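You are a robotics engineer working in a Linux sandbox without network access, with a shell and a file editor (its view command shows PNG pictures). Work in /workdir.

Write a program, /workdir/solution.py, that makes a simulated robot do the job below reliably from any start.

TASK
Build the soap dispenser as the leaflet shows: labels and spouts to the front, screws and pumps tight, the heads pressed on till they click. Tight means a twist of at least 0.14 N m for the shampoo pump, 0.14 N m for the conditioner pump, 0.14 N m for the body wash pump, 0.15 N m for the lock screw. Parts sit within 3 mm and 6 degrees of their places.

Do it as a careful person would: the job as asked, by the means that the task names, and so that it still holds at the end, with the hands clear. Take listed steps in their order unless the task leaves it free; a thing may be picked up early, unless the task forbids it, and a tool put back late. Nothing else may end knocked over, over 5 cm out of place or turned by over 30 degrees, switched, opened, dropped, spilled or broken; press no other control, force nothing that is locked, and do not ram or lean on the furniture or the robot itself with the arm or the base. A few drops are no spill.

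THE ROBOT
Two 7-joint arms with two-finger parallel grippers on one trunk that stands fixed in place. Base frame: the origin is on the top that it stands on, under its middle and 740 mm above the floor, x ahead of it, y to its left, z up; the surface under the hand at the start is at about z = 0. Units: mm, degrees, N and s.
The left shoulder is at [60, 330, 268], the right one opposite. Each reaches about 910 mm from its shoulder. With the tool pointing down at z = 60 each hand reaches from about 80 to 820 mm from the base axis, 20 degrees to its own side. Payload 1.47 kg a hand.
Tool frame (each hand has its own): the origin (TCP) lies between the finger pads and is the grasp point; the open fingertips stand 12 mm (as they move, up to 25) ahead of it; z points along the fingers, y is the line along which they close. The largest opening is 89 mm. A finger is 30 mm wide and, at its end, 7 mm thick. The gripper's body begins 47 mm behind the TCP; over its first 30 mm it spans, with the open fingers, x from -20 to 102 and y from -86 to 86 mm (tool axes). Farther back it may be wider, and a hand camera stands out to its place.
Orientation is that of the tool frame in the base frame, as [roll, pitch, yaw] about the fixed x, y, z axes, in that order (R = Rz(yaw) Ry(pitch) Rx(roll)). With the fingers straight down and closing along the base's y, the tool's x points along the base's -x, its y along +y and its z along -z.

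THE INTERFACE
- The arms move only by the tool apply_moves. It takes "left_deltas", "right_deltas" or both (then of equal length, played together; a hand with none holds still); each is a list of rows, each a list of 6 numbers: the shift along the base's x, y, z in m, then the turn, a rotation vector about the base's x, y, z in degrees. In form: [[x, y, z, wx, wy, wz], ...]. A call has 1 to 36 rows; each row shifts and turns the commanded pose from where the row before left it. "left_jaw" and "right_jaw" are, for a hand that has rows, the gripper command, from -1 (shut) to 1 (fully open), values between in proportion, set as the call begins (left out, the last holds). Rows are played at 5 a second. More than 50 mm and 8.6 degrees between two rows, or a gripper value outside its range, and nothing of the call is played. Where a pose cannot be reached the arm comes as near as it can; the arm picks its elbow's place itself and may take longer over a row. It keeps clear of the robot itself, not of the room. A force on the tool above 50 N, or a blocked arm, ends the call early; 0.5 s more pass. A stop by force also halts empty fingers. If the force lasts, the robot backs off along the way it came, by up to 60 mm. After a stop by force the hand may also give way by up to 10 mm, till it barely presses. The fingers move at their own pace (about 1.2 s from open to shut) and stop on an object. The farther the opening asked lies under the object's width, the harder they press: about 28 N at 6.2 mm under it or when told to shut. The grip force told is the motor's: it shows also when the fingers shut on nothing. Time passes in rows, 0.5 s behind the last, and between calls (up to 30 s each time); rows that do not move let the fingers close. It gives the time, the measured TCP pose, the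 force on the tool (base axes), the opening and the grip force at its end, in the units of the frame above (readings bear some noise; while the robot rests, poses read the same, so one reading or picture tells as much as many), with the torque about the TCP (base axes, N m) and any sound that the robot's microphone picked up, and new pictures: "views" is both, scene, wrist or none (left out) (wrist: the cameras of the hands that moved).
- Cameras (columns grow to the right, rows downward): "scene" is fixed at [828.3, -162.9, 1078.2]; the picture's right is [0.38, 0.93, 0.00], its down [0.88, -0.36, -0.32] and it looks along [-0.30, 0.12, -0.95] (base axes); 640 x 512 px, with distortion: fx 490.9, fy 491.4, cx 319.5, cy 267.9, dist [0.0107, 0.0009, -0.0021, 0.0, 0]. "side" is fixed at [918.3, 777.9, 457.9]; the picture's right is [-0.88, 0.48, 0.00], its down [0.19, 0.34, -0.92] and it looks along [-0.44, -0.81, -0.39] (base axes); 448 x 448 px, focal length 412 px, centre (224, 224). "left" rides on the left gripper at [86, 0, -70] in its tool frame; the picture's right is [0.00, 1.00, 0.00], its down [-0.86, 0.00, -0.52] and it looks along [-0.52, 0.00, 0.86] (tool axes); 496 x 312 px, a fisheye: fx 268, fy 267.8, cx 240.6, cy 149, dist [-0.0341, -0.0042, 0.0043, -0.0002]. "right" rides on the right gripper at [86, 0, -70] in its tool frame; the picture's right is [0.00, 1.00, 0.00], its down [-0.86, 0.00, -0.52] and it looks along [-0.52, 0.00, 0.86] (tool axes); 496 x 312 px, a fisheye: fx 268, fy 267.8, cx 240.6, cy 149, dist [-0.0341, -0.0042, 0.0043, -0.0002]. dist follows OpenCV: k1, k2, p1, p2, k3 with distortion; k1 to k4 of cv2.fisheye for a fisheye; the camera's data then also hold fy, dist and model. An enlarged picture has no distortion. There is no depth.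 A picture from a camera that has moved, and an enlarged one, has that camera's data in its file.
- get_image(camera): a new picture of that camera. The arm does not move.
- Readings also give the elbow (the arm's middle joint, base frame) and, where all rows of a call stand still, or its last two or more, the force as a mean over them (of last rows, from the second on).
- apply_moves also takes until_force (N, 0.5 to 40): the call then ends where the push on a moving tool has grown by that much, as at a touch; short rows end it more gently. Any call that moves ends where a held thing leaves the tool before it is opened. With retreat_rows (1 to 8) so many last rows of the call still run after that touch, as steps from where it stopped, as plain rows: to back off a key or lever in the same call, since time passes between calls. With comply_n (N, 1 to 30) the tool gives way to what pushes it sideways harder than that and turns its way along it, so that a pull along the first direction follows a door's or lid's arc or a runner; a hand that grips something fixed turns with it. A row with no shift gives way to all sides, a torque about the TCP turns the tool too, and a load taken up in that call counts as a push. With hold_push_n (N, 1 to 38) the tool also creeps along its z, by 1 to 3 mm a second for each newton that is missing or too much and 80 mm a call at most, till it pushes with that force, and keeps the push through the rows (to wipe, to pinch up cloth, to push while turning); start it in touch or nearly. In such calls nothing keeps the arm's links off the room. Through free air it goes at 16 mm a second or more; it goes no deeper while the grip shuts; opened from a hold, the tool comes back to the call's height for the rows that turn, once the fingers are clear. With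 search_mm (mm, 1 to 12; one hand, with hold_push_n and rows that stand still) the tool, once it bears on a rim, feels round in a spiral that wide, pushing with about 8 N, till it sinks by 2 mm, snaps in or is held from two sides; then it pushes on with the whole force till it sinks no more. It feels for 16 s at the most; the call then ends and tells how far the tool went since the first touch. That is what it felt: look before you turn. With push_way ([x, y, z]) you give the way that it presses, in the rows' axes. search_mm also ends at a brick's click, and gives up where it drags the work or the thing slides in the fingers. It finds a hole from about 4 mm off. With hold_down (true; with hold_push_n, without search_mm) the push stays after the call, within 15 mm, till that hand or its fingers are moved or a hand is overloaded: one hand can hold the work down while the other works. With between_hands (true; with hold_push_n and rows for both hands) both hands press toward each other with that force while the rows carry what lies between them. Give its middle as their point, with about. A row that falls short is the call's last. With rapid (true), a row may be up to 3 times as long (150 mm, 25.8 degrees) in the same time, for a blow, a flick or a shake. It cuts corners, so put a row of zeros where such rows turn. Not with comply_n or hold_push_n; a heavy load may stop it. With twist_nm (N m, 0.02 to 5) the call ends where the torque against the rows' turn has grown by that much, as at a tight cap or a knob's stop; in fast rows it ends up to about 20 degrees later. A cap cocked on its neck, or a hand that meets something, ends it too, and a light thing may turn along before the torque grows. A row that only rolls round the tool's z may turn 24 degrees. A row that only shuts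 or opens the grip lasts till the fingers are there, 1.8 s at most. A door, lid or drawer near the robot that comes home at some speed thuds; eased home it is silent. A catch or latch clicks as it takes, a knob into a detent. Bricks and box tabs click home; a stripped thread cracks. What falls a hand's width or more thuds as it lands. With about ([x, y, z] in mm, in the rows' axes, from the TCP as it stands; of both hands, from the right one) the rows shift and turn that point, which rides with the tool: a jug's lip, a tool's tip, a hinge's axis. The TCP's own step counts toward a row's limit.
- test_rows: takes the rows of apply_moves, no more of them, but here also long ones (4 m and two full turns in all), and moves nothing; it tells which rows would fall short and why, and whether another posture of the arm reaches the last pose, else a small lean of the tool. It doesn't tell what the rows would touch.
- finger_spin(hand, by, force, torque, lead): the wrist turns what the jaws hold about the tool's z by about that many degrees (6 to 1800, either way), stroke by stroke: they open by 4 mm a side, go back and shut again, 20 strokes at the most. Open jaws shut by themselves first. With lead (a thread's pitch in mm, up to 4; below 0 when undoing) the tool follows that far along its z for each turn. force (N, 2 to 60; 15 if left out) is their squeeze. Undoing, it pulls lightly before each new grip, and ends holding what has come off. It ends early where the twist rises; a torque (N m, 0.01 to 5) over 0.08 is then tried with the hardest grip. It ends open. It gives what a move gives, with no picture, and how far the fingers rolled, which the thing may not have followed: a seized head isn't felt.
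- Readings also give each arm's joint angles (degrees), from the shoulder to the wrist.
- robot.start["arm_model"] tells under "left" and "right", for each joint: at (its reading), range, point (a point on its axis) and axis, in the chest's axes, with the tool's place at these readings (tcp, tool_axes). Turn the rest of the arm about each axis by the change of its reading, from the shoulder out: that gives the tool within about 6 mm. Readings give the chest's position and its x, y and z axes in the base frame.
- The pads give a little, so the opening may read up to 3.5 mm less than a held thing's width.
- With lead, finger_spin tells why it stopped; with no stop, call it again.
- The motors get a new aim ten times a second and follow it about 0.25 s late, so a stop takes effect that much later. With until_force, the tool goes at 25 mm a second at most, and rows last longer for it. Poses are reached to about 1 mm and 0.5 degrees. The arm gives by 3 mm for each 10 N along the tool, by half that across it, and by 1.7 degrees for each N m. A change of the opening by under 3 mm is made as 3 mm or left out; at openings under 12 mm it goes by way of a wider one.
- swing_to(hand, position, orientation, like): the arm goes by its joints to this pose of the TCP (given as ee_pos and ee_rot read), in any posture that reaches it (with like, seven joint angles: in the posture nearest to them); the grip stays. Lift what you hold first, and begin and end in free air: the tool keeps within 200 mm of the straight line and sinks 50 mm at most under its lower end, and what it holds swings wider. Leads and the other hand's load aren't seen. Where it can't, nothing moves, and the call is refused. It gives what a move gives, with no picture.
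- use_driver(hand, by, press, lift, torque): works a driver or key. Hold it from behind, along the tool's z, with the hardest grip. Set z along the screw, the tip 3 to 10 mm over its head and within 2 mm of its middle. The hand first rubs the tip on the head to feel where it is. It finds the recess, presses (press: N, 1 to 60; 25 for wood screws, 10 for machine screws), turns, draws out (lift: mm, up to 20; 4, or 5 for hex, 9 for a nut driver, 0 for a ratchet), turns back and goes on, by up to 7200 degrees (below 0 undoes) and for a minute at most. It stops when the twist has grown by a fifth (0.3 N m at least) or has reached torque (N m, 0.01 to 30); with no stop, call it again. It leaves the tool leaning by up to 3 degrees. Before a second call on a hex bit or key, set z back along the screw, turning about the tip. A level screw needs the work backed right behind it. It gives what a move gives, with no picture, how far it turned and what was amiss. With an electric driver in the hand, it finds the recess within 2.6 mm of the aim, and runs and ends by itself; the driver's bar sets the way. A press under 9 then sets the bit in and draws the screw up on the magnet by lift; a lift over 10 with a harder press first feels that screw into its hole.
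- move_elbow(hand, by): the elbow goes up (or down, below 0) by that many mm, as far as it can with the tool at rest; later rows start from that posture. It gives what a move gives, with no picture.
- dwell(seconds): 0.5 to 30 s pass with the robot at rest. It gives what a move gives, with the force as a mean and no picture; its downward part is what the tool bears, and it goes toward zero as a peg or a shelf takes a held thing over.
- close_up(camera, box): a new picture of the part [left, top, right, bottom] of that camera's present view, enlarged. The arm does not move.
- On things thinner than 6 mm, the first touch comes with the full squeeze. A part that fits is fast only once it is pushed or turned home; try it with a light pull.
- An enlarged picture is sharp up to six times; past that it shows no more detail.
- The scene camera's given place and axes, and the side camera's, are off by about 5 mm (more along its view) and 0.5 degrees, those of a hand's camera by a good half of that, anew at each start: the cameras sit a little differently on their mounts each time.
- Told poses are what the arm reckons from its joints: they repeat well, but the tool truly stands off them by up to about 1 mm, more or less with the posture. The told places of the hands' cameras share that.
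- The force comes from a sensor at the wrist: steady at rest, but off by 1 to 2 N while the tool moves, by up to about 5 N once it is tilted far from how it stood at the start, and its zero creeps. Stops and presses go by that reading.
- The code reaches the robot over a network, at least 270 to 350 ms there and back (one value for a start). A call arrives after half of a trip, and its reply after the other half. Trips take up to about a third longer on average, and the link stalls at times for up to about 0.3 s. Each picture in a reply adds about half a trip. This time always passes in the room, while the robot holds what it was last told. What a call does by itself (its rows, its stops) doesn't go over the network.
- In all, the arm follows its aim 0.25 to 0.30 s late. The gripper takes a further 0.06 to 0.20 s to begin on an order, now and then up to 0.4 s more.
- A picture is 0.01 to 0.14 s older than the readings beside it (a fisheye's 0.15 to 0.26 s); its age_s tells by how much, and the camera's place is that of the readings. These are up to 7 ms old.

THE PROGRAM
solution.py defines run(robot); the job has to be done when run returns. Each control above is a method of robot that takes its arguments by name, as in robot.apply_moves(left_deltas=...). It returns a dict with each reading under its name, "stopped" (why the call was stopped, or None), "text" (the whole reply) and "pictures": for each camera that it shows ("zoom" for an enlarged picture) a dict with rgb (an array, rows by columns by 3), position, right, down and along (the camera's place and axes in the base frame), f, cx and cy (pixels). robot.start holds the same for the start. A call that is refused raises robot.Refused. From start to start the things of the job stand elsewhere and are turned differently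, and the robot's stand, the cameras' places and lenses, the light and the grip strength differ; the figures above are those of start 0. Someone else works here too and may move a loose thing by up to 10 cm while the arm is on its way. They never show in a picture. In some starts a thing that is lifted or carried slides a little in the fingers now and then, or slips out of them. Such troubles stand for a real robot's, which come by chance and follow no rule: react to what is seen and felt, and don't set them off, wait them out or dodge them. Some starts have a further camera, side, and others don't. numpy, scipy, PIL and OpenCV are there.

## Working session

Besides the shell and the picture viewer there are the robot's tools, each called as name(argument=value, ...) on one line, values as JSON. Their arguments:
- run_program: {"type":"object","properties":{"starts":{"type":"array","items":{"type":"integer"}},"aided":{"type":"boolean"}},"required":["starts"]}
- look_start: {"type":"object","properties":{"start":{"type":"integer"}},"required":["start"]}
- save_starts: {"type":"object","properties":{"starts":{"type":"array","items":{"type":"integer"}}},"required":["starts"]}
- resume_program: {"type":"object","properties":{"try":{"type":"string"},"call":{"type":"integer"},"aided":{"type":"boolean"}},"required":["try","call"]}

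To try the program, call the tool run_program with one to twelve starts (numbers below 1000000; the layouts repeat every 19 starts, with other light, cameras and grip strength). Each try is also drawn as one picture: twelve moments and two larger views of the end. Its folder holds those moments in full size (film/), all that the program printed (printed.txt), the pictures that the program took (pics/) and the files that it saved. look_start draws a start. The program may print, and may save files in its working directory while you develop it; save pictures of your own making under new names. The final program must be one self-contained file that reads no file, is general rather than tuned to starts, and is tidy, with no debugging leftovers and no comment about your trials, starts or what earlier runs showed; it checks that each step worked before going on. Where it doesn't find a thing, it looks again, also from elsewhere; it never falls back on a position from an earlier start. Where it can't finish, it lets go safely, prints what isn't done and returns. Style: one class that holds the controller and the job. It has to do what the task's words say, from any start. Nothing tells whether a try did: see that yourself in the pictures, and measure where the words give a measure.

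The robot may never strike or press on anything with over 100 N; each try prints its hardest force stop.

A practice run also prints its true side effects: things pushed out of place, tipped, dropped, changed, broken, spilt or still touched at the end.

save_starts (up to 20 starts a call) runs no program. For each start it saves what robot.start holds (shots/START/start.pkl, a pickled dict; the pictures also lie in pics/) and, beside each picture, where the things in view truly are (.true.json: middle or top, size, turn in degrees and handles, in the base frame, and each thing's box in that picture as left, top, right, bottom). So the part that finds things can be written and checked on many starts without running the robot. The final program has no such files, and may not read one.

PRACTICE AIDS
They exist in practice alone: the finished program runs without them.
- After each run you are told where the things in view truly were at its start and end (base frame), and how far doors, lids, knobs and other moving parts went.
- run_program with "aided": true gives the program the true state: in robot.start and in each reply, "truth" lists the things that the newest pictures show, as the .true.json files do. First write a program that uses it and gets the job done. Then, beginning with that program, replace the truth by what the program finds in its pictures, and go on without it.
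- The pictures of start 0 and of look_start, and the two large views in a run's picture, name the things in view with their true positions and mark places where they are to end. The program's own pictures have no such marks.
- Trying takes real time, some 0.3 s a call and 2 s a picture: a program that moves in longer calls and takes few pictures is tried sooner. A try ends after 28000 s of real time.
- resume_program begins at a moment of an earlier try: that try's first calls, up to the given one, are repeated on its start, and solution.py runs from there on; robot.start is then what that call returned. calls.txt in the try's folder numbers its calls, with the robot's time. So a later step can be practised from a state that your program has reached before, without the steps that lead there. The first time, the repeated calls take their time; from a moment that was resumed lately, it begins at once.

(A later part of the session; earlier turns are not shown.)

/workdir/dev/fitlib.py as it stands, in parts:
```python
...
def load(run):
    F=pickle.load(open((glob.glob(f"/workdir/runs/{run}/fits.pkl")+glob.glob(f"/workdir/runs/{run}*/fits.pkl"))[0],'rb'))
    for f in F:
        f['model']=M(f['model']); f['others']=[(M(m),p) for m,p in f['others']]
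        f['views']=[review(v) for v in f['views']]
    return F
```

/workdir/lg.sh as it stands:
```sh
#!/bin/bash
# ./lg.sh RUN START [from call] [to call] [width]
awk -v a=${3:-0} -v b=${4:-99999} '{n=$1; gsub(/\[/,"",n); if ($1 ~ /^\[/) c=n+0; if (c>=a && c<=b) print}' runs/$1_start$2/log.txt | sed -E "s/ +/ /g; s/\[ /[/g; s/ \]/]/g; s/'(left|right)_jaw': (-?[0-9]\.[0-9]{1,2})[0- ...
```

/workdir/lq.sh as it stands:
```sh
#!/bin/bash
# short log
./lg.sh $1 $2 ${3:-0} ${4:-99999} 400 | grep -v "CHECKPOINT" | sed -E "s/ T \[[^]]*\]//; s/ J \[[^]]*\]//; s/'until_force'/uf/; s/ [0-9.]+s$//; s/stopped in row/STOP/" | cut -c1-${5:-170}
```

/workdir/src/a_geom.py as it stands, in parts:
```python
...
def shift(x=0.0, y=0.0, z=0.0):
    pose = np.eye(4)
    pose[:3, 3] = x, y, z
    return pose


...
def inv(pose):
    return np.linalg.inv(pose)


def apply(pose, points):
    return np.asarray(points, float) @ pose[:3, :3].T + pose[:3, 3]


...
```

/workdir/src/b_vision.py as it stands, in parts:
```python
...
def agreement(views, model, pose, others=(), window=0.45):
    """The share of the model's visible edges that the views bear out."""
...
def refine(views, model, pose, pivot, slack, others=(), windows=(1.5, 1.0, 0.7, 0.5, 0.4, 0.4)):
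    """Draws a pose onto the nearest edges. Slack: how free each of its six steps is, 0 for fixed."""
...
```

View /tmp/m.png

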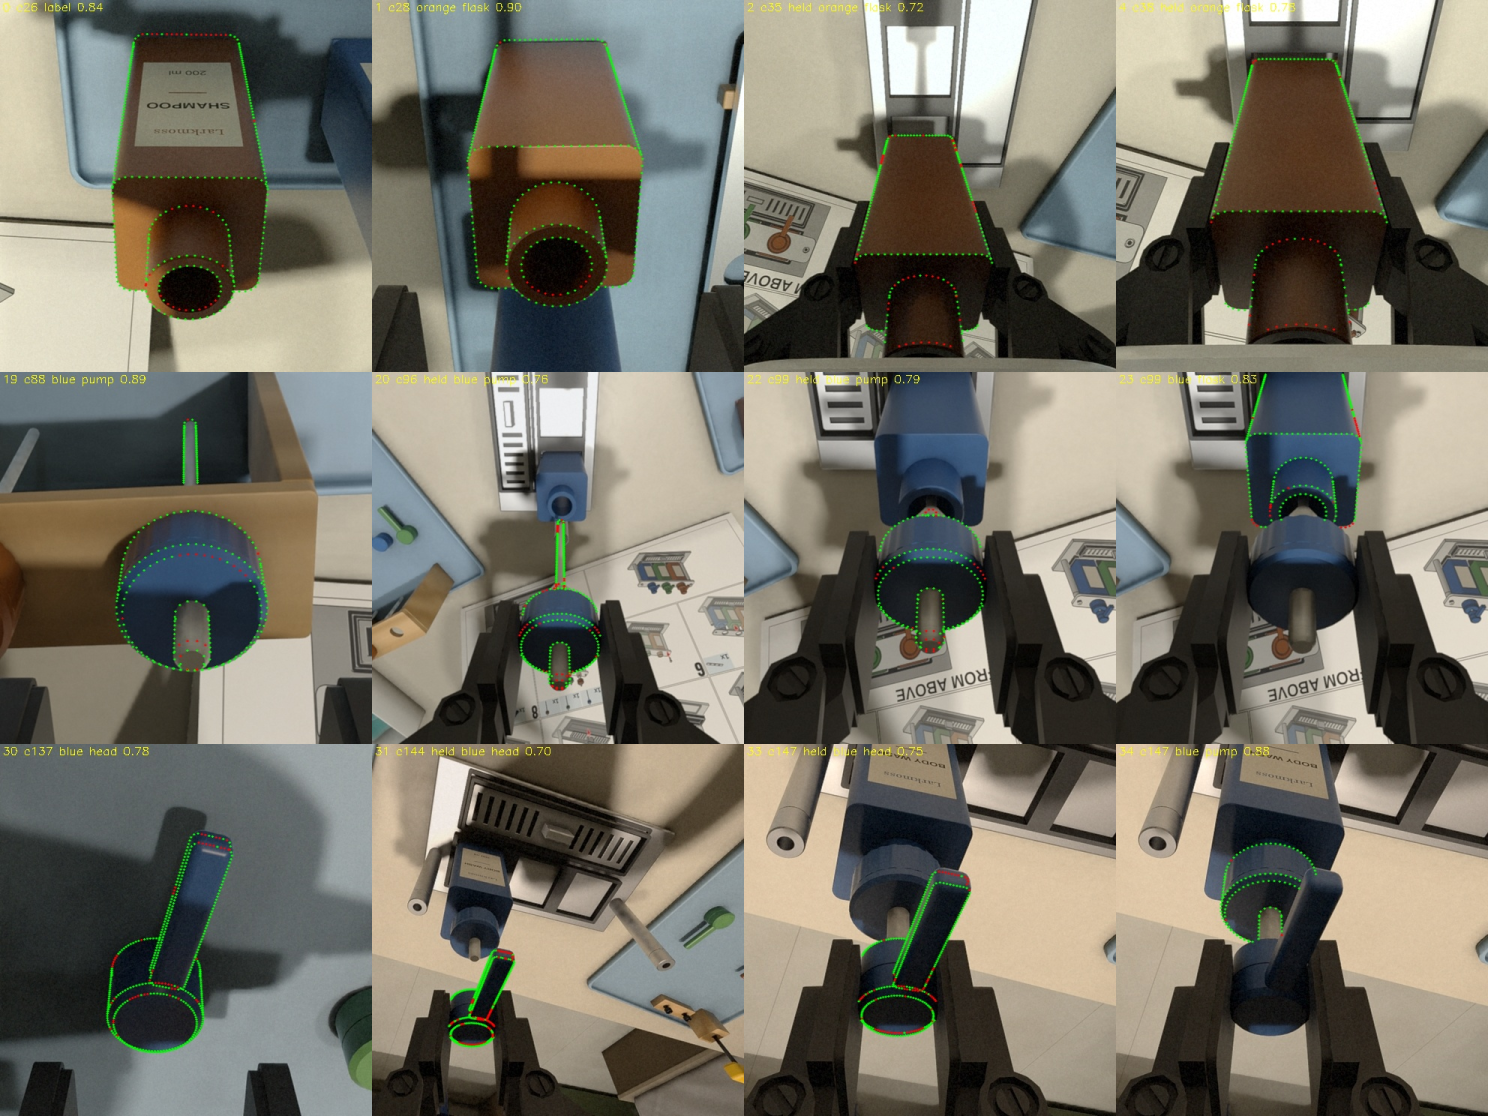

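```bash
cd /workdir; for s in 39 43 47; do echo == $s; ./lg.sh 013 $s 0 999 250 | grep -n "" | sed -E "s/ J \[[^]]*\]//" | awk '/PLAN (blue|orange) pump/{c++} c==1' | cut -d: -f2- | sed -n 9,36p | cut -c1-200; done
```

```text
== 39
67 TRUE shampoo pump [394.0, 302.0, 101.0] 88.0 tilt 0
67 l 4 t224 [394.3 302. 165.9] y-0 l0.0 F [-0.1 -0.1 0.5] T [0.01 -0.02 -0.02] gap 32.8 27.4 
68 TRUE shampoo pump [393.0, 302.0, 200.0] 88.0 tilt 0
68 l 9 t227 [393.7 302.3 264.9] y-0 l0.1 F [0.1 0.2 -0.5] T [-0.03 0.03 -0.02] gap 32.8 28.0 
69 TRUE shampoo pump [496.0, -61.0, 241.0] 49.0 tilt 0
69 l 15 t231 [496.1 -61.1 306.4] y-39 l0.2 F [-0.1 0.2 -0.1] T [-0.04 -0.02 -0.02] gap 32.8 28.3 
70 fit8 held orange pump [495.15 -60.88 171.59 -38.91 0.09] d [-1.24 -0.41 -0. -0.07 0.22 0.] score 0.85
70 fit9 stand [493.03 3.66 0.94 111.02 0.] d [-1.17 0.38 0.15 0. 0. -0.01] score 0.84
71 TRUE shampoo pump [497.0, -61.0, 220.0] 49.0 tilt 0
71 l 3 t238 [497.7 -60.7 285.1] y-39 l0.1 F [0.3 0.2 0.2] T [-0.04 0.06 -0.02] gap 32.8 28.0 
72 TRUE shampoo pump [497.0, -61.0, 124.0] 49.0 tilt 0
72 l 21 {'until_force': 4.0} t243 [497.2 -61. 189.6] y-39 l0.1 F [0.3 -0.2 0.2] T [0.02 0.04 -0.01] gap 32.8 28.0 
73 TRUE shampoo pump [497.0, -61.0, 125.0] 49.0 tilt 0
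73 fit10 held orange pump [496.52 -61.19 54.79 -38.88 0.14] d [-0.11 0.04 0.01 0.03 0.07 -0.] score 0.83
73 fit11 orange flask [496.24 -61.39 10.94 111.02 0.] d [0.12 0.34 0. 0. 0. -0.] score 0.86
74 l 3 t246 [497.2 -61.1 189.9] y-39 l0.2 F [0.2 -0.2 0.1] T [0.02 0.04 -0.01] gap 32.8 27.5 
75 TRUE shampoo pump [497.0, -62.0, 101.0] 49.0 tilt 0
75 l 21 {'until_force': 4.0} t251 [497.3 -61.5 165.7] y-39 l0.1 F [-0.2 0.2 1.2] T [0.01 -0.01 -0.01] gap 32.8 27.8 stopped in row 21 
75 short orange pump 2.8
76 TRUE shampoo flask [496.0, -61.0, 73.0] 112.0 tilt 0
76 TRUE shampoo pump [497.0, -63.0, 100.0] 50.0 tilt 1
76 l 3 {'hold_push_n': 7, 'search_mm': 2.5, 'push_way': [0, 0, -1]} t268 [498.3 -63.1 165.4] y-38 l0.6 F [0.4 2.1 6.3] T [0.08 -0.01 -0.03] gap 32.8 28.3 {'the left tool went since the first touch': [
77 TRUE shampoo flask [495.0, -61.0, 73.0] 111.0 tilt 1
77 TRUE shampoo pump [496.0, -63.0, 101.0] 49.0 tilt 1
77 l 5 {'until_force': 4.0} t270 [497.2 -64. 166.1] y-39 l0.8 F [0.2 0.5 0.9] T [0. -0.01 -0.02] gap 32.8 27.9 stopped in row 4 ( 
77 short orange pump 3.2
78 TRUE shampoo pump [496.0, -62.0, 100.0] 49.0 tilt 2
78 l 3 {'hold_push_n': 7, 'search_mm': 2.5, 'push_way': [0, 0, -1]} t287 [497.1 -62.4 165.3] y-39 l0.3 F [0.8 -0.1 7.3] T [0.09 -0.01 -0.01] gap 32.8 28.1 {'the left tool went since the first touch': 
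== 43
103 l 3 {jaw -1.0} t335 [381.5 250.8 146.2] y-0 l0.1 F [-0.1 0. 0.2] T [-0.01 -0.03 -0.01] gap 32.9 27.7 
104 TRUE body wash pump [382.0, 250.0, 100.0] 85.0 tilt 0
104 l 4 t337 [381.4 250.6 165.9] y-0 l0.1 F [-0.2 0.1 -0.2] T [-0.01 -0.04 0.] gap 32.9 27.9 
105 TRUE body wash pump [382.0, 250.0, 200.0] 85.0 tilt 0
105 l 9 t340 [381.5 250.5 265.5] y-0 l0.1 F [0. 0.1 -0.1] T [-0.02 -0.01 0.] gap 32.9 28.3 
106 TRUE body wash pump [505.0, -74.0, 241.0] 32.0 tilt 0
106 l 13 t343 [504.4 -73.6 306.4] y-53 l0.2 F [0. 0.1 -0.1] T [-0.01 0. -0.01] gap 32.9 27.2 
107 fit21 held blue pump [504.41 -73.18 171.05 -53.3 0.25] d [-0.39 0.28 -0.03 0.22 0.22 -0.] score 0.81
107 fit22 stand [478.76 -14.19 1.2 -83.53 0.] d [-0.64 0.87 0.61 0. 0. -0.05] score 0.73
108 TRUE body wash pump [506.0, -74.0, 221.0] 32.0 tilt 0
108 l 3 t349 [505.4 -73.6 286.6] y-54 l0.2 F [-0.1 0. 0.] T [-0.01 -0.03 0.] gap 32.9 28.0 
109 TRUE body wash pump [506.0, -74.0, 123.0] 32.0 tilt 0
109 l 21 {'until_force': 4.0} t354 [505.8 -73.2 188.1] y-54 l0.2 F [-0.1 0.1 0.1] T [-0.02 0. 0.] gap 32.9 27.6 
110 fit23 held blue pump [505.21 -73.55 53.22 -53.78 0.25] d [-0.01 0.08 -0.01 0.03 0.01 -0.] score 0.82
110 fit24 blue flask [504.52 -74.52 11.2 -83.53 0.] d [0.85 -1.2 0. 0. 0. -0.] score 0.87
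111 TRUE body wash pump [505.0, -75.0, 122.0] 32.0 tilt 0
111 l 3 t357 [504.8 -73.9 188.1] y-54 l0.3 F [-0.1 0.3 -0.1] T [-0.04 -0.02 -0.01] gap 32.9 27.7 
112 TRUE body wash pump [506.0, -75.0, 101.0] 32.0 tilt 0
112 l 20 {'until_force': 4.0} t362 [505.4 -73.8 166.] y-54 l0.3 F [-0.2 0.1 0.4] T [-0.01 0.02 0.] gap 32.9 27.5 stopped in row 20 
112 short blue pump 2.8
113 TRUE body wash pump [505.0, -73.0, 100.0] 31.0 tilt 6
113 l 3 {'hold_push_n': 7, 'search_mm': 2.5, 'push_way': [0, 0, -1]} t379 [506.8 -75.5 165.1] y-54 l0.6 F [0.5 0.7 4.9] T [-0.05 -0.1 0.] gap 32.9 27.2 {'the left tool went since the first touch': [1.
114 l 4 {'until_force': 4.0} t381 [506.7 -76.3 165.3] y-54 l0.5 F [0.1 0.2 0.8] T [0. 0.01 0.] gap 32.9 28.2 stopped in row 4 ( 
114 short blue pump 2.1
115 TRUE body wash pump [504.0, -74.0, 100.0] 28.0 tilt 6
115 l 3 {'hold_push_n': 7, 'search_mm': 2.5, 'push_way': [0, 0, -1]} t398 [506.3 -77.1 164.9] y-55 l1.1 F [0.6 0.6 6.3] T [-0.11 -0.09 0.01] gap 32.9 28.1 {'the left tool went since the first touch': 
116 TRUE body wash flask [505.0, -75.0, 73.0] -83.0 tilt 1
116 TRUE body wash pump [505.0, -74.0, 100.0] 29.0 tilt 7
== 47
91 l 4 {'until_force': 3} t297 [439.1 291.1 145.2] y-0 l0.4 F [-0.4 -0.2 0.1] T [0.04 -0.06 -0.01] gap 43.2 0.0 
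92 l 3 {jaw -1.0} t299 [439.2 291.1 145.4] y-0 l0.4 F [-0.4 -0.2 0.2] T [0.06 -0.09 -0.01] gap 32.8 28.3 
93 TRUE body wash pump [439.0, 292.0, 101.0] 93.0 tilt 0
93 l 4 t300 [439.3 291.5 165.8] y-0 l0.3 F [-0.4 0.3 -0.7] T [-0.04 -0.07 -0.01] gap 32.8 27.9 
94 TRUE body wash pump [438.0, 292.0, 200.0] 93.0 tilt 0
94 l 9 t303 [438.2 291.2 265.] y-0 l0.4 F [-0.1 -0.1 -0.4] T [0.02 -0.02 -0.01] gap 32.8 27.5 
95 TRUE body wash pump [497.0, 43.0, 243.0] 66.0 tilt 0
95 l 11 t306 [496.9 42.7 307.7] y-27 l0.3 F [-0.4 0.1 -0.4] T [-0.02 -0.07 -0.02] gap 32.8 28.3 
96 fit20 held blue pump [496.25 42.19 172.6 -27.04 0.67] d [-0.74 -0.65 0.05 -0.27 -0.32 0.] score 0.76
96 fit21 stand [560.12 30.64 1.14 152.8 0.] d [0.56 1.25 -0.86 0. 0. -0.01] score 0.74
97 TRUE body wash pump [498.0, 41.0, 221.0] 66.0 tilt 0
97 l 3 t312 [497.7 40.7 286.1] y-27 l0.4 F [-0.7 0. 0.1] T [0. -0.11 -0.01] gap 32.8 27.6 
98 TRUE body wash pump [497.0, 41.0, 125.0] 66.0 tilt 0
98 l 21 {'until_force': 4.0} t317 [497.2 40.6 189.7] y-27 l0.5 F [-0.5 -0.2 -0.1] T [0.04 -0.09 -0.01] gap 32.8 27.3 
99 fit22 held blue pump [495.27 42.06 55.06 -27.19 0.47] d [-1.07 0.09 0.05 0.03 0.49 -0.] score 0.79
99 fit23 blue flask [496.02 41.46 11.14 152.8 0.] d [-0.05 -0.33 0. 0. 0. -0.] score 0.83
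100 l 3 t320 [497.4 40.5 190.] y-27 l0.4 F [-0.3 0. -0.2] T [0.01 -0.05 -0.01] gap 32.8 27.7 
101 TRUE body wash pump [497.0, 41.0, 100.0] 66.0 tilt 1
101 l 21 {'until_force': 4.0} t325 [497.5 40.6 165.2] y-27 l0.5 F [-0.7 0.3 0.8] T [-0.03 -0.08 -0.01] gap 32.8 27.9 stopped in row 21 
101 short blue pump 2.2
102 TRUE body wash flask [496.0, 40.0, 73.0] 153.0 tilt 1
102 TRUE body wash pump [497.0, 38.0, 101.0] 66.0 tilt 2
102 l 3 {'hold_push_n': 7, 'search_mm': 2.5, 'push_way': [0, 0, -1]} t342 [498. 37.4 165.7] y-27 l0.4 F [0. 1.8 7.2] T [0.17 -0.05 -0.03] gap 32.8 27.9 {'the left tool went since the first touch': [-0
103 TRUE body wash pump [496.0, 39.0, 101.0] 66.0 tilt 3
103 l 5 {'until_force': 4.0} t344 [497.7 37.5 165.4] y-27 l0.5 F [-0.3 0.1 0.] T [0.04 -0.1 -0.01] gap 32.8 28.2 stopped in row 4 ( 
103 short blue pump 2.4
104 TRUE body wash pump [495.0, 38.0, 101.0] 65.0 tilt 6
104 l 3 {'hold_push_n': 7, 'search_mm': 2.5, 'push_way': [0, 0, -1]} t362 [497.9 35.7 165.] y-29 l0.8 F [-0.4 2.6 8.2] T [0.21 -0.11 -0.01] gap 32.8 28.2 {'the left tool went since the first touch': [
```

```bash
cd /workdir; ./lg.sh 013 43 140 152 330 | sed -E "s/ J \[[^]]*\]//"; for s in 39 42 43 47; do grep -h "^\[[0-9 ]*\] mount" runs/013_start$s/log.txt; done
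```

```text
140 l 5 {'until_force': 3} t550 [461.4 275.4 32.5] y10 l9.9 F [-0.1 0.1 0.2] T [-0.02 -0.01 0.] gap 31.8 0.2 
141 l 3 {jaw -1.0} t552 [461.4 275.4 32.5] y10 l9.9 F [-0.1 0.1 0.2] T [-0.02 -0.01 0.] gap 21.5 28.1 
142 TRUE body wash pump head [477.0, 274.0, 34.0] 86.0 tilt 0
142 l 4 t554 [461.3 275.4 53.2] y10 l9.9 F [-0.2 0. 0.1] T [0. -0.03 -0.01] gap 21.5 27.7 
143 TRUE body wash pump head [486.0, -77.0, 202.0] -83.0 tilt 0
143 l 27 t560 [501.9 -75.1 221.2] y201 l9.7 F [0.1 0.3 -0.4] T [-0.05 0.01 -0.02] gap 21.5 27.8 
144 fit31 held blue head [504.97 -73.78 192.33 -173.16 0.26] d [-0.3 -0.11 0.05 -0.07 0.28 0.4] score 0.70
144 fit32 stand [478.16 -13.18 -0.1 -83.62 0.] d [-0.5 0.64 -0.43 0. 0. 0.11] score 0.74
145 TRUE body wash pump head [486.0, -77.0, 181.0] -84.0 tilt 1
145 l 3 t568 [501. -75.2 200.4] y201 l9.9 F [-0.1 0.1 -0.1] T [-0.02 -0.01 -0.01] gap 21.5 27.6 
146 TRUE body wash pump head [486.0, -76.0, 171.0] -84.0 tilt 1
146 l 3 {'until_force': 4.0} t570 [501. -74.5 190.7] y201 l9.9 F [-0.2 0. -0.3] T [0. -0.03 -0.02] gap 21.5 27.9 
147 fit33 held blue head [504.28 -73. 161.69 -173.63 0.39] d [-0. -0.05 0.04 -0.07 0.15 0.03] score 0.75
147 fit34 blue pump [504.46 -72.97 18.4 -83.62 0.] d [-0.73 0.02 0. 0. 0. -0.] score 0.88
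148 l 3 t573 [500.9 -74.5 190.8] y201 l9.7 F [-0.1 -0.1 -0.4] T [0. -0.01 -0.01] gap 21.5 28.1 
149 TRUE body wash flask [505.0, -74.0, 73.0] -82.0 tilt 0
149 TRUE body wash pump [505.0, -74.0, 88.0] 29.0 tilt 0
149 TRUE body wash pump head [486.0, -77.0, 166.0] -84.0 tilt 0
149 l 12 {'until_force': 4.0} t575 [501.2 -75.3 185.4] y201 l9.7 F [-0.1 0. 0.5] T [0.02 0.01 -0.01] gap 21.5 28.2 stopped in row 7 ( 
149 head touch 9.4
150 TRUE body wash flask [506.0, -74.0, 73.0] -83.0 tilt 0
150 TRUE body wash pump [506.0, -74.0, 87.0] 28.0 tilt 0
150 l 3 {'hold_push_n': 30, 'search_mm': 2.5, 'push_way': [0, 0, -1]} t592 [501.3 -75.5 185.3] y199 l9.8 F [-0.1 -0.2 7.3] T [0. -0.01 -0.01] gap 21.5 27.8 {'the left tool went since the first touch': [-0.8, 0.8, -0.1]}
150 head pressed 9.3 None
151 TRUE shampoo flask [405.0, -234.0, 67.0] 83.0 tilt 0
151 TRUE body wash flask [505.0, -73.0, 73.0] -83.0 tilt 0
151 TRUE body wash pump [505.0, -73.0, 88.0] 28.0 tilt 0
151 TRUE body wash pump head [396.0, -176.0, 11.0] -56.0 tilt 4
151 l 3 {jaw -0.28} t594 [501.3 -75.4 185.4] y199 l9.8 F [0. 0.2 -0.3] T [-0.03 0. -0.01] gap 31.4 0.0 
152 l 4 t596 [499.9 -74. 224.6] y201 l9.6 F [0. -0.1 0.] T [0. 0. -0.02] gap 31.4 0.1 
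[5 88] mount scene [-0.    0.05  0.74  0.1   0.4  -0.06] stand [497.83   8.37   0.   111.58   0.  ] [0.89]
[14 205] mount left [-0.79 -1.    4.4  -0.   -0.22  0.15] stand [492.77   4.47   0.   111.12   0.  ] [0.71 0.84 0.69 0.93]
[25 296] mount right [ 1.42 -1.19 -2.81 -0.06  0.13 -0.07] stand [492.88   4.52   0.   111.72   0.  ] [0.8  0.85 0.86 0.78]
[5 99] mount scene [-0.   -0.08 -1.44 -0.57  0.23 -0.03] stand [457.25  25.07   0.    22.24   0.  ] [0.87]
[13 214] mount left [ 2.49  0.3  -2.48 -0.18 -0.03 -0.12] stand [459.5   23.2    0.    21.61   0.  ] [0.87 0.84 0.88 0.8 ]
[24 309] mount right [-2.04  1.38 -2.37  0.09  0.05  0.02] stand [459.1   22.95   0.    21.71   0.  ] [0.86 0.88 0.69 0.77]
[7 133] mount scene [-0.    0.11  0.82 -0.25  0.16 -0.05] stand [472.24 -15.1    0.   -83.98   0.  ] [0.86]
[15 239] mount left [ 1.47 -1.99 -0.48 -0.28 -0.03 -0.05] stand [477.68 -13.63   0.   -83.68   0.  ] [0.82 0.86 0.77 0.87]
[25 322] mount right [-1.84  0.64  6.66  0.02  0.22  0.2 ] stand [477.95 -15.02   0.   -83.35   0.  ] [0.83 0.75 0.8  0.83]
[6 142] mount scene [-0.    0.05  0.25  0.47  0.45 -0.2 ] stand [561.43  31.79   0.   152.9    0.  ] [0.81]
[14 266] mount left [ 0.17 -0.18  0.81  0.06 -0.07 -0.  ] stand [560.03  31.26   0.   153.04   0.  ] [0.71 0.78 0.82 0.85]
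[25 353] mount right [-0.72 -0.05  0.45  0.06 -0.12 -0.07] stand [561.12  32.21   0.   152.72   0.  ] [0.69 0.78 0.64 0.81]
```

```bash
cd /workdir; cat dev/fitlib.py; cat > dev/h1.py <<'E'
exec(open('/workdir/dev/fitlib.py').read())
for s in (39,42,43,47):
    F=load(f'013_start{s}')
    for k,f in enumerate(F):
        if f['tag'].startswith('held') and any(w in f['tag'] for w in('pump','flask','head')):
            v=f['views'][0]; tool=v['screens'][0][1]; kind=f['tag'].split()[-1]
            h={'pump':115,'flask':90,'head':9}[kind]; out=[]
            for sl in((2,1,0,1,1,1),(2,1,3,1,1,1),(2,1,3,0,0,0)):
                p=refine(f['views'],f['model'],f['pose'],f['pose']@shift(z=h),sl,f['others'],(1,.7,.5,.4,.4,.4,.4,.4))
                g=inv(tool)@p; out.append(str(apply(g,[0,0,h]).round(2))+' ty%.2f'%math.degrees(g[0,2])+' %.2f'%agreement(f['views'],f['model'],p,f['others']))
            print(s,k,f['tag'],*out,sep=' | ')
E
OMP_NUM_THREADS=1 python3 dev/h1.py
```

```text
exec(open('/workdir/dev/vis.py').read())
def six(p): return np.array([*p[:3,3],*Rotation.from_matrix(p[:3,:3]).as_rotvec(degrees=True)])
def M(m): return tuple(Solid(*s) for s in m)
def load(run):
    F=pickle.load(open((glob.glob(f"/workdir/runs/{run}/fits.pkl")+glob.glob(f"/workdir/runs/{run}*/fits.pkl"))[0],'rb'))
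    for f in F:
        f['model']=M(f['model']); f['others']=[(M(m),p) for m,p in f['others']]
        f['views']=[review(v) for v in f['views']]
    return F
39 | 2 | held orange flask | [-0.83  0.05 12.52] ty0.61 0.78 | [-0.88  0.05 12.57] ty0.58 0.79 | [-0.88  0.04 12.56] ty0.61 0.78
39 | 4 | held orange flask | [-0.84  0.08 12.52] ty0.62 0.81 | [-0.85  0.08 12.53] ty0.61 0.81 | [-0.84  0.08 12.53] ty0.61 0.81
39 | 8 | held orange pump | [-0.81  0.28 19.92] ty0.29 0.85 | [-0.83  0.28 19.94] ty0.30 0.85 | [-0.82  0.28 19.95] ty0.22 0.85
39 | 10 | held orange pump | [-0.78  0.28 19.91] ty0.33 0.83 | [-0.7   0.27 19.79] ty0.38 0.84 | [-0.69  0.29 19.82] ty0.29 0.83
42 | 2 | held orange flask | [-0.9  -0.02 -2.43] ty0.68 0.74 | [-1.01 -0.   -2.3 ] ty0.64 0.75 | [-1.34 -0.04 -2.02] ty0.52 0.76
42 | 4 | held orange flask | [-1.06 -0.04 -2.39] ty0.71 0.81 | [-1.41 -0.03 -2.01] ty0.62 0.81 | [-1.27 -0.   -2.15] ty0.69 0.79
42 | 8 | held orange pump | [-1.29  0.14 19.89] ty0.40 0.82 | [-0.99  0.14 19.54] ty0.37 0.83 | [-0.97  0.14 19.54] ty0.22 0.85
42 | 10 | held orange pump | [-1.25  0.06 19.87] ty0.33 0.78 | [-0.89  0.09 19.5 ] ty0.08 0.80 | [-0.8   0.12 19.44] ty-0.05 0.80
42 | 19 | held orange head | [ 0.46  0.12 19.95] ty-0.29 0.86 | [ 0.38  0.12 20.03] ty-0.24 0.86 | [ 0.28  0.18 20.11] ty-0.09 0.86
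42 | 21 | held orange head | [ 0.24  0.26 19.94] ty0.57 0.87 | [ 0.2   0.26 19.99] ty0.59 0.87 | [ 0.37  0.24 19.85] ty0.30 0.87
43 | 15 | held blue flask | [ 0.64 -0.52 -3.75] ty1.27 0.83 | [ 0.64 -0.52 -3.76] ty1.27 0.83 | [ 0.63 -0.48 -3.75] ty1.26 0.82
43 | 17 | held blue flask | [ 0.57 -0.52 -3.77] ty1.36 0.81 | [ 0.61 -0.51 -3.81] ty1.38 0.82 | [ 0.6  -0.5  -3.79] ty1.34 0.81
43 | 21 | held blue pump | [ 0.04  0.18 19.95] ty0.33 0.80 | [-0.35  0.16 20.41] ty0.26 0.81 | [-0.37  0.15 20.43] ty0.22 0.82
43 | 23 | held blue pump | [ 0.06  0.14 19.96] ty0.24 0.82 | [-0.09  0.14 20.12] ty0.30 0.82 | [-0.07  0.15 20.11] ty0.23 0.82
43 | 31 | held blue head | [-0.37  0.11 19.95] ty-9.59 0.70 | [-0.38  0.11 19.95] ty-9.65 0.70 | [-0.39  0.03 19.96] ty-9.67 0.70
43 | 33 | held blue head | [-0.35  0.09 19.9 ] ty-9.56 0.75 | [-0.11  0.11 19.66] ty-9.57 0.76 | [-0.22  0.07 19.75] ty-9.51 0.76
47 | 14 | held blue flask | [-0.97  0.13 -2.44] ty-0.16 0.75 | [-0.8   0.11 -2.65] ty-0.10 0.74 | [-0.88  0.1  -2.55] ty-0.12 0.70
47 | 16 | held blue flask | [-0.98  0.24 -2.44] ty0.01 0.73 | [-1.14  0.25 -2.25] ty-0.06 0.75 | [-1.12  0.26 -2.28] ty-0.02 0.76
47 | 20 | held blue pump | [-1.49  0.09 19.87] ty0.22 0.76 | [-0.99  0.08 19.37] ty-0.02 0.79 | [-0.88  0.09 19.3 ] ty-0.32 0.79
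47 | 22 | held blue pump | [-1.52  0.06 19.83] ty0.48 0.80 | [-1.23  0.06 19.51] ty0.40 0.79 | [-1.12  0.07 19.45] ty0.17 0.80
47 | 24 | held blue pump | [-1.39  0.05 19.16] ty6.27 0.81 | [-1.41  0.05 19.19] ty6.27 0.81 | [-1.42  0.05 19.19] ty6.26 0.81
47 | 26 | held blue pump | [-1.34  0.09 19.16] ty6.07 0.81 | [-1.2   0.09 19.01] ty5.97 0.82 | [-1.29  0.1  19.07] ty6.15 0.81
```

```bash
cd /workdir; for s in 39 43 47 46 52; do echo == $s; ./lq.sh 013 $s 0 999 200 | awk '/PLAN pan/{c=1} /PLAN (blue|orange|yoke)/{c=0} c==1' | grep -E "fit|short|TEXT|seated|PLAN|TRUE drip (grid|pan).*, (17|26|2[0-9]|19).0\]" | cut -c1-150; done
```

```text
== 39
== 43
25 PLAN pan right w2.8 take 0.3 lean 0 wound 83 cost 0.1 
27 fit0 pan [562.26 -340.49 4. -97.37 0.] d [0.79 -0.47 0. 0. 0. 0.04] score 0.77
34 fit1 held pan [443.55 -18.59 48.09 -83.07 0.27] d [-0.9 -0.4 -0.08 -0.13 -0.25 0.04] score 0.64
34 fit2 stand [478.18 -14.82 -0.48 -83.28 0.] d [-0.17 0.26 -0.48 0. 0. 0.07] score 0.81
36 TRUE drip pan [445.0, -19.0, 24.0] 96.0 tilt 0
37 fit3 held pan [445.11 -19.78 16.94 -83.85 0.2] d [1.19 -0.08 -0.07 -0.07 -0.41 -0.28] score 0.78
37 fit4 stand [478.46 -14.91 -0.48 -83.32 0.] d [0.12 0.27 0. 0. 0. -0.04] score 0.64
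38 TRUE drip pan [444.0, -18.0, 24.0] 97.0 tilt 0
39 TRUE drip pan [445.0, -18.0, 17.0] 97.0 tilt 0
39 short pan 0.3
42 fit5 pan [444.52 -18.84 9.53 -83.22 0.] d [-0.05 -0.17 0.01 0. 0. 0.1] score 0.86
42 seated pan True [-0.05 -0.17 0.01 0. 0. 0.1]
42 PLAN grid left w8 take 0.3 lean 0 wound -85 cost 0.0 
46 fit6 grid [541.23 254.09 4. -94.79 0.] d [-1.77 -0.75 0. 0. 0. -0.33] score 0.90
53 TEXT STOP 1 (left hand): the held thing left the tool; the commanded pose is now the measured one
57 PLAN grid left w8 take 0.3 lean 0 wound -85 cost 0.0 
59 fit7 grid [541.38 254.07 4. -94.85 0.] d [-1.53 -0.93 0. 0. 0. -0.32] score 0.89
66 fit8 held grid [444.01 -18.89 58.89 -83.95 0.31] d [-0.3 -0.04 -0.01 -0.02 -0.02 -0.35] score 0.82
66 fit9 stand [478.08 -13.81 -0.5 -83.68 0.] d [-1.12 0.45 -0.5 0. 0. -0.34] score 0.88
69 fit10 held grid [444.36 -17.34 27.57 -83.58 0.3] d [-0.19 -0.15 0.03 -0.02 0.1 -0.11] score 0.94
69 fit11 stand [478.09 -13.69 -0.5 -83.72 0.] d [-0.12 0.03 0. 0. 0. -0.04] score 0.78
71 TRUE drip grid [446.0, -18.0, 25.0] 97.0 tilt 0
71 short grid 0.2
72 TRUE drip grid [446.0, -18.0, 26.0] 97.0 tilt 0
74 fit12 grid [444.56 -17.81 13.54 -83.47 0.] d [0.43 0.22 0.03 0. 0. 0.25] score 0.94
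74 seated grid True [0.43 0.22 0.03 0. 0. 0.25]
77 fit13 label [394.02 -318.23 4. 82.39 0.] d [-0.6 0.81 0. 0. 0. -1.44] score 0.83
== 47
25 PLAN pan right w2.8 take 0.3 lean 0 wound 85 cost 0.2 
27 fit0 pan [626.79 -264.25 4. -88.53 0.] d [1.13 2.16 0. 0. 0. -0.1] score 0.80
34 fit1 held pan [577.23 61.8 47.95 152.53 0.16] d [0.4 0.13 0.06 0.12 0.29 -0.39] score 0.67
34 fit2 stand [561.07 32.68 0.57 152.67 0.] d [0.26 -0.4 0.57 0. 0. -0.06] score 0.70
36 TRUE drip pan [577.0, 63.0, 26.0] -27.0 tilt 0
37 fit3 held pan [576.85 63.03 17.84 152.65 0.59] d [-0.24 0.37 0.18 0.33 0.3 0.12] score 0.79
37 fit4 stand [561. 32.18 0.57 152.73 0.] d [-0.16 0.48 0. 0. 0. 0.06] score 0.72
38 TRUE drip pan [576.0, 62.0, 26.0] -27.0 tilt 1
39 short pan -1.1
40 TRUE drip pan [577.0, 62.0, 17.0] -27.0 tilt 0
42 fit5 pan [577.93 64.86 10.2 152.59 0.] d [-0.08 -2.81 -0.37 0. 0. -0.14] score 0.78
42 seated pan True [-0.08 -2.81 -0.37 0. 0. -0.14]
42 PLAN grid left w8 take 0.3 lean 0 wound -86 cost 0.0 
46 fit6 grid [596.99 315.35 4. -87.2 0.] d [-0.57 -2.12 0. 0. 0. 0.43] score 0.86
53 fit7 held grid [576.09 62.39 59.47 -27.25 0.2] d [0.46 -0. -0.02 -0.01 0.01 0.02] score 0.78
53 fit8 stand [560.66 31.76 0.16 152.84 0.] d [0.1 0.53 -0.41 0. 0. 0.11] score 0.86
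56 fit9 held grid [576.2 62.19 28.46 -27.17 0.25] d [-0.27 -0.09 -0. -0.01 -0. -0.02] score 0.94
56 fit10 stand [559.98 31.73 0.16 153.03 0.] d [0.6 0.34 0. 0. 0. 0.2] score 0.83
58 short grid 10.2
59 TRUE drip grid [577.0, 63.0, 26.0] 153.0 tilt 0
59 TRUE drip pan [576.0, 63.0, 17.0] -27.0 tilt 0
59 TEXT the left tool went since the first touch: [0.5, 1.9, -9.8] / STOP 3 (left hand): it sank and bears again, or is held from two sides; the comma
59 short grid 0.3
60 TRUE drip pan [576.0, 62.0, 17.0] -27.0 tilt 0
62 fit11 grid [576.71 62.73 14.48 -26.77 0.] d [0.85 1.22 0.32 0. 0. 0.19] score 0.92
62 seated grid True [0.85 1.22 0.32 0. 0. 0.19]
65 fit12 label [456.01 -268.89 4. 90.21 0.] d [-1.31 -0.54 0. 0. 0. -0.52] score 0.81
== 46
23 PLAN pan right w2.8 take 0.3 lean 0 wound 83 cost 0.2 
25 fit0 pan [551.32 -279.67 4. -91.18 0.] d [0.9 -0.85 0. 0. 0. -0.11] score 0.90
32 fit1 held pan [504.8 81.18 48.6 144.67 0.18] d [-0.66 -0.24 -0.05 -0.09 -0.23 -0.01] score 0.80
32 fit2 stand [485.1 54.62 -0.39 144.46 0.] d [-0.03 -0.2 -0.39 0. 0. -0.23] score 0.86
34 TRUE drip pan [505.0, 82.0, 24.0] -35.0 tilt 0
35 fit3 held pan [505.18 81.6 16.52 144.68 0.41] d [0.07 0.17 0.03 0.04 -0.2 -0.] score 0.87
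35 fit4 stand [484.63 54.15 -0.39 144.62 0.] d [0.11 0.66 0. 0. 0. 0.16] score 0.78
36 TRUE drip pan [503.0, 82.0, 25.0] -36.0 tilt 1
37 TRUE drip pan [504.0, 83.0, 17.0] -36.0 tilt 0
37 short pan -0.3
40 fit5 pan [503.56 82.66 8.31 144.62 0.] d [1.08 -0.21 -1.3 0. 0. 0.] score 0.81
40 seated pan True [1.08 -0.21 -1.3 0. 0. 0.]
40 PLAN grid left w8 take 0.3 lean 0 wound -88 cost 0.0 
44 fit6 grid [540.39 314.81 4. -90.01 0.] d [-1.78 -0.29 0. 0. 0. 0.22] score 0.90
51 fit7 held grid [504.49 81.05 58.46 -35.47 0.17] d [0.15 -0.16 -0.03 -0.02 0.08 -0.14] score 0.75
51 fit8 stand [484.46 55.91 -0.62 144.87 0.] d [1.16 -1.34 -0.23 0. 0. 0.25] score 0.91
54 fit9 held grid [504.05 83.85 27.74 -35.05 0.21] d [-0.09 -0.1 -0.02 -0.02 -0.04 -0.06] score 0.94
54 fit10 stand [483.97 55.92 -0.62 144.91 0.] d [0.41 0.27 0. 0. 0. 0.04] score 0.83
56 short grid 9.5
57 TRUE drip grid [503.0, 83.0, 25.0] 144.0 tilt 0
57 TRUE drip pan [503.0, 83.0, 17.0] -36.0 tilt 0
57 short grid 0.1
58 TRUE drip grid [503.0, 83.0, 26.0] 144.0 tilt 0
60 fit11 grid [502.66 84.15 13.97 -35.76 0.] d [-0.94 -0.16 0.59 0. 0. -0.67] score 0.92
60 seated grid True [-0.94 -0.16 0.59 0. 0. -0.67]
== 52
25 PLAN pan right w2.8 take 0.3 lean 0 wound -88 cost 0.0 
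29 fit0 pan [519.3 -366.96 4. -92.74 0.] d [0.03 -0.28 0. 0. 0. 0.1] score 0.82
36 fit1 held pan [438.72 -62.98 48.46 29.16 0.34] d [0.31 0.18 -0. 0.02 -0.05 0.04] score 0.78
36 fit2 stand [423.31 -33.26 -0.15 28.95 0.] d [0.02 0.43 -0.15 0. 0. 0.06] score 0.87
38 TRUE drip pan [440.0, -63.0, 24.0] -151.0 tilt 1
39 fit3 held pan [440.17 -62.88 17.45 29.12 0.32] d [0.1 -0.11 0.04 0.09 -0.04 -0.01] score 0.83
39 fit4 stand [422.83 -33.27 -0.15 28.9 0.] d [-0.42 0.23 0. 0. 0. -0.05] score 0.86
40 TRUE drip pan [439.0, -63.0, 24.0] -151.0 tilt 0
41 TRUE drip pan [440.0, -63.0, 17.0] -151.0 tilt 0
41 short pan 0.2
44 fit5 pan [439. -62.98 9.45 28.9 0.] d [-0.2 0.17 -0.39 0. 0. -0.] score 0.88
44 seated pan True [-0.2 0.17 -0.39 0. 0. -0.]
44 PLAN grid left w8 take 0.2 lean 0 wound -76 cost 0.2 
48 fit6 grid [478.9 224.81 4. 89.95 0.] d [-0.05 -0.42 0. 0. 0. -0.18] score 0.89
55 fit7 held grid [440.29 -63.18 59.11 -151.3 0.16] d [-0.16 -0.12 -0.04 0. 0.17 -0.13] score 0.75
55 fit8 stand [423.71 -33.55 -0.89 28.7 0.] d [0.64 -0.68 -0.73 0. 0. -0.2] score 0.78
58 fit9 held grid [440.68 -63.42 27.38 -151.39 0.08] d [0.22 0.2 -0.03 0.05 -0.16 -0.09] score 0.89
58 fit10 stand [423.74 -33.66 -0.89 28.63 0.] d [-0.03 -0.1 0. 0. 0. -0.07] score 0.74
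60 TRUE drip grid [440.0, -64.0, 25.0] -151.0 tilt 0
60 short grid 1.3
61 TRUE drip grid [440.0, -64.0, 26.0] -151.0 tilt 0
63 fit11 grid [439.82 -64.39 13.81 -151.35 0.] d [0.61 0.68 0.7 0. 0. 0.02] score 0.95
63 seated grid True [0.61 0.68 0.7 0. 0. 0.02]
```

```bash
cd /workdir; for f in runs/01[012]_start*/log.txt; do if grep -q use_driver $f; then echo == $f; grep -B9 -A4 "use_driver" $f | sed -E "s/ +/ /g; s/ J \[[^]]*\]//" | cut -c1-420 | grep -E "use_driver|TEXT|TRUE screw|fit[0-9]+ (held key|first|second)"; fi; done | head -60
```

```text
== runs/012_start0/log.txt
[45 555] l use_driver {'hand': 'left', 'by': 3000, 'press': 10, 'lift': 5, 'torque': 0.28} t193 [455.7 110. 250.6] y-25 l0.8 F [0. 0.3 0.4] T [-0.02 0.05 0. ] gap 18.0 27.8 the bit has found {'turned': 0.0}
[45 555] TEXT turned: 0.0 / stopped: the bit has found no recess
== runs/012_start4/log.txt
[43 570] TRUE screw [([549.0, 81.0, 120.0], 0)]
[43 570] l use_driver {'hand': 'left', 'by': 3000, 'press': 10, 'lift': 5, 'torque': 0.28} t190 [547.7 81.2 250.4] y182 l0.3 F [ 0.3 -0.1 -0.9] T [0.01 0.05 0.01] gap 18.1 27.6 {'turned': 461.0}
[43 570] TEXT turned: 461.0
[46 755] TRUE screw [([548.0, 83.0, 120.0], 0)]
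[46 755] l use_driver {'hand': 'left', 'by': 3000, 'press': 10, 'lift': 5, 'torque': 0.28} t255 [553.3 81.9 248.6] y28 l0.1 F [-0.1 0.1 0. ] T [-0.02 -0.02 0.01] gap 18.1 27.7 the bit has found {'turned': 0.0}
[46 755] TEXT turned: 0.0 / stopped: the bit has found no recess
```

```bash
cd /workdir; ./lg.sh 012 4 28 50 260 | sed -E "s/ J \[[^]]*\]//"; ./lg.sh 012 0 38 47 260 | sed -E "s/ J \[[^]]*\]//"; ls runs/012_start4 | head -50 | tr '\n' ' '
```

```text
28 TRUE screw [([549.0, 81.0, 121.0], 0)]
28 l 3 {'hold_push_n': 8, 'search_mm': 3} t102 [549.7 81.5 153.3] y-39 l2.0 F [-0.1 0.2 0.7] T [-0.02 -0.02 -0.01] gap 8.9 27.5 stopped in row 3 ( {'the left tool went since the first touch': [-1.2, 1.7, -5.8]}
28 TEXT the left tool went since the first touch: [-1.2, 1.7, -5.8] / stopped in row 3 (left hand): it sank and bears again, or is held from two sides; the commanded pose is now the measured one
29 l 3 {jaw -0.55} t104 [549.6 81.5 153.3] y-39 l2.1 F [-0.2 0.4 -0.1] T [-0.06 -0.02 0.01] gap 20.0 0.1 
30 l 5 t106 [549.5 81.5 198.6] y-39 l2.1 F [-0.1 0.2 -0.2] T [-0.04 0. 0.01] gap 20.0 0.1 
31 fit13 SCREW [547.86 82.38 107.04 -39.18 0.69] d [-1.33 -0.01 -2.02 0. -0. 0.] score 0.93 1.5s
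31 CHECKPOINT screw in post
31 plan key left 0.33 180
32 l 20 {jaw -0.29} t112 [595.7 449.9 165.9] y88 l0.2 F [0. 0.1 -0.2] T [-0.02 0.01 0.01] gap 30.8 0.0 
33 fit14 KEY [590.99 447.25 4. -91.8 0.] d [2.13 -4.45 0. 0. 0. -0.02] score 0.67 1.2s
34 l 2 t115 [591.3 446.8 143.8] y88 l0.3 F [-0.1 0.3 0.1] T [-0.05 -0.01 0.02] gap 30.8 0.1 
35 l 7 {'until_force': 6} t117 [591. 447.1 121.4] y88 l0.3 F [-0.3 0.2 0.] T [-0.04 -0.04 0.02] gap 30.8 0.1 
36 l 3 {jaw -1.0} t119 [591.1 447.1 121.5] y88 l0.3 F [-0.3 0.3 0.1] T [-0.05 -0.02 0.02] gap 18.1 27.6 
37 TRUE hex key [591.0, 446.0, 80.0] 88.0 tilt 0
37 l 7 t121 [591.3 447.1 141.7] y88 l0.3 F [-0.2 0.3 -0.6] T [-0.05 -0.02 0.01] gap 18.1 28.3 
38 TRUE hex key [591.0, 446.0, 110.0] 88.0 tilt 0
38 l 3 t123 [591.6 446.6 171.8] y88 l0.3 F [-0.3 0.3 -0.5] T [-0.04 -0.05 0.01] gap 18.1 28.4 
39 TRUE hex key [548.0, 80.0, 216.0] -38.0 tilt 0
39 l 20 t128 [549.3 80.6 277.5] y-38 l0.2 F [-0.1 0.2 -0.8] T [-0.05 -0.02 0.01] gap 18.1 28.2 
40 fit15 ? [549.05 80.67 254.52 141.7 0.2] d [0.15 0.07 0.02 0.04 0.03 0.01] score 0.72 0.3s
40 fit16 ? [549.61 80.27 255.93 141.7 1.31] d [-0.53 0.04 1.43 0.1 1.54 0.01] score 0.77 0.9s
41 TRUE hex key [549.0, 81.0, 196.0] -38.0 tilt 0
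41 l 5 t131 [550. 81.5 257.4] y-38 l0.2 F [-0.2 0.2 -0.7] T [-0.04 -0.03 0.01] gap 18.1 27.6 
41 CHECKPOINT key over
43 TRUE hex key [548.0, 81.0, 189.0] -178.0 tilt 0
43 TRUE screw [([549.0, 81.0, 120.0], 0)]
43 l use_driver {'by': 3000, 'press': 10, 'lift': 5, 'torque': 0.28} t190 [547.7 81.2 250.4] y182 l0.3 F [0.3 -0.1 -0.9] T [0.01 0.05 0.01] gap 18.1 27.6 {'turned': 461.0}
43 TEXT turned: 461.0
44 TRUE hex key [547.0, 81.0, 190.0] -178.0 tilt 0
45 TRUE hex key [550.0, 81.0, 189.0] -178.0 tilt 0
45 l 3 t192 [549.9 81.7 250.6] y182 l0.2 F [0.2 0.1 -0.8] T [-0.01 0.03 0.01] gap 18.1 27.6 
46 TRUE dispenser stand [460.0, 25.0, 58.0] 23.0 tilt 0
46 TRUE hex key [552.0, 81.0, 188.0] 27.0 tilt 1
46 TRUE screw [([548.0, 83.0, 120.0], 0)]
46 l use_driver {'by': 3000, 'press': 10, 'lift': 5, 'torque': 0.28} t255 [553.3 81.9 248.6] y28 l0.1 F [-0.1 0.1 0.] T [-0.02 -0.02 0.01] gap 18.1 27.7 the bit has found {'turned': 0.0}
46 TEXT turned: 0.0 / stopped: the bit has found no recess
47 CHECKPOINT driven
48 TRUE hex key [551.0, 81.0, 203.0] 27.0 tilt 1
48 l 7 t258 [552.8 82.1 264.] y28 l0.1 F [-0.1 0.4 -0.9] T [-0.07 0. 0.01] gap 18.1 27.6 
49 fit17 ? [552.48 81.92 241.1 -152.48 0.75] d [0.29 -0.04 0.01 -0.23 -0.8 -0.05] score 0.80 0.1s
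49 fit18 ? [553.53 82.5 244.63 -152.51 2.18] d [-0.91 -0.06 3.53 -0.17 -2.25 -0.08] score 0.79 0.2s
50 fit19 SCREW [547.7 83.23 105.98 -39.18 0.69] d [-1.98 0.57 -3.07 0. -0. 0.] score 0.91 0.1s
38 l 3 {jaw -1.0} t118 [600.8 398.5 121.7] y93 l0.3 F [0.5 0.3 -0.1] T [-0.04 0.01 0.01] gap 18.0 28.2 
39 TRUE hex key [602.0, 397.0, 80.0] 93.0 tilt 0
39 l 7 t121 [601.3 398. 141.9] y93 l0.3 F [0.3 0.1 -0.6] T [-0.01 0.03 0.01] gap 18.0 28.1 
40 TRUE hex key [602.0, 397.0, 110.0] 93.0 tilt 0
40 l 3 t122 [601.4 398.3 171.9] y93 l0.3 F [0.2 0.5 -0.3] T [-0.06 0. 0.] gap 18.0 27.5 
41 TRUE hex key [455.0, 107.0, 215.0] -17.0 tilt 0
41 l 18 t127 [455.5 108. 276.9] y-17 l0.3 F [0.3 0.3 -0.4] T [-0.05 0.03 0.01] gap 18.0 27.2 
42 fit15 ? [455.49 107.72 254.23 -17.07 1.07] d [-0.02 -0. 0.01 0.28 1.09 -0.12] score 0.63 0.2s
42 fit16 ? [455.18 107.84 255.03 -17.05 0.03] d [-0.36 0.02 0.8 0.35 0.04 -0.1] score 0.79 0.8s
43 TRUE hex key [455.0, 107.0, 195.0] -17.0 tilt 0
43 l 5 t130 [455.1 108. 256.3] y-17 l0.3 F [0. -0.1 -0.5] T [0.01 -0.03 0.02] gap 18.0 28.2 
43 CHECKPOINT key over
45 TRUE hex key [457.0, 109.0, 189.0] -25.0 tilt 1
45 l use_driver {'by': 3000, 'press': 10, 'lift': 5, 'torque': 0.28} t193 [455.7 110. 250.6] y-25 l0.8 F [0. 0.3 0.4] T [-0.02 0.05 0.] gap 18.0 27.8 the bit has found {'turned': 0.0}
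45 TEXT turned: 0.0 / stopped: the bit has found no recess
46 CHECKPOINT driven
47 TRUE hex key [456.0, 109.0, 204.0] -25.0 tilt 1
47 l 7 t196 [455.7 110.2 265.3] y-25 l0.9 F [0.1 0.3 -0.3] T [-0.03 0. 0.] gap 18.0 27.7 
calls.txt ck_31.pkl ck_41.pkl ck_47.pkl film film.png fit000.jpg fit001.jpg fit002.jpg fit003.jpg fit004.jpg fit005.jpg fit006.jpg fit007.jpg fit008.jpg fit009.jpg fit010.jpg fit011.jpg fit012.jpg fit013.jpg fit014.jpg fit015.jpg fit016.jpg fit017.jpg fit018.jpg fit019.jpg fits.pkl log.txt pics printed.txt solution.py 
```

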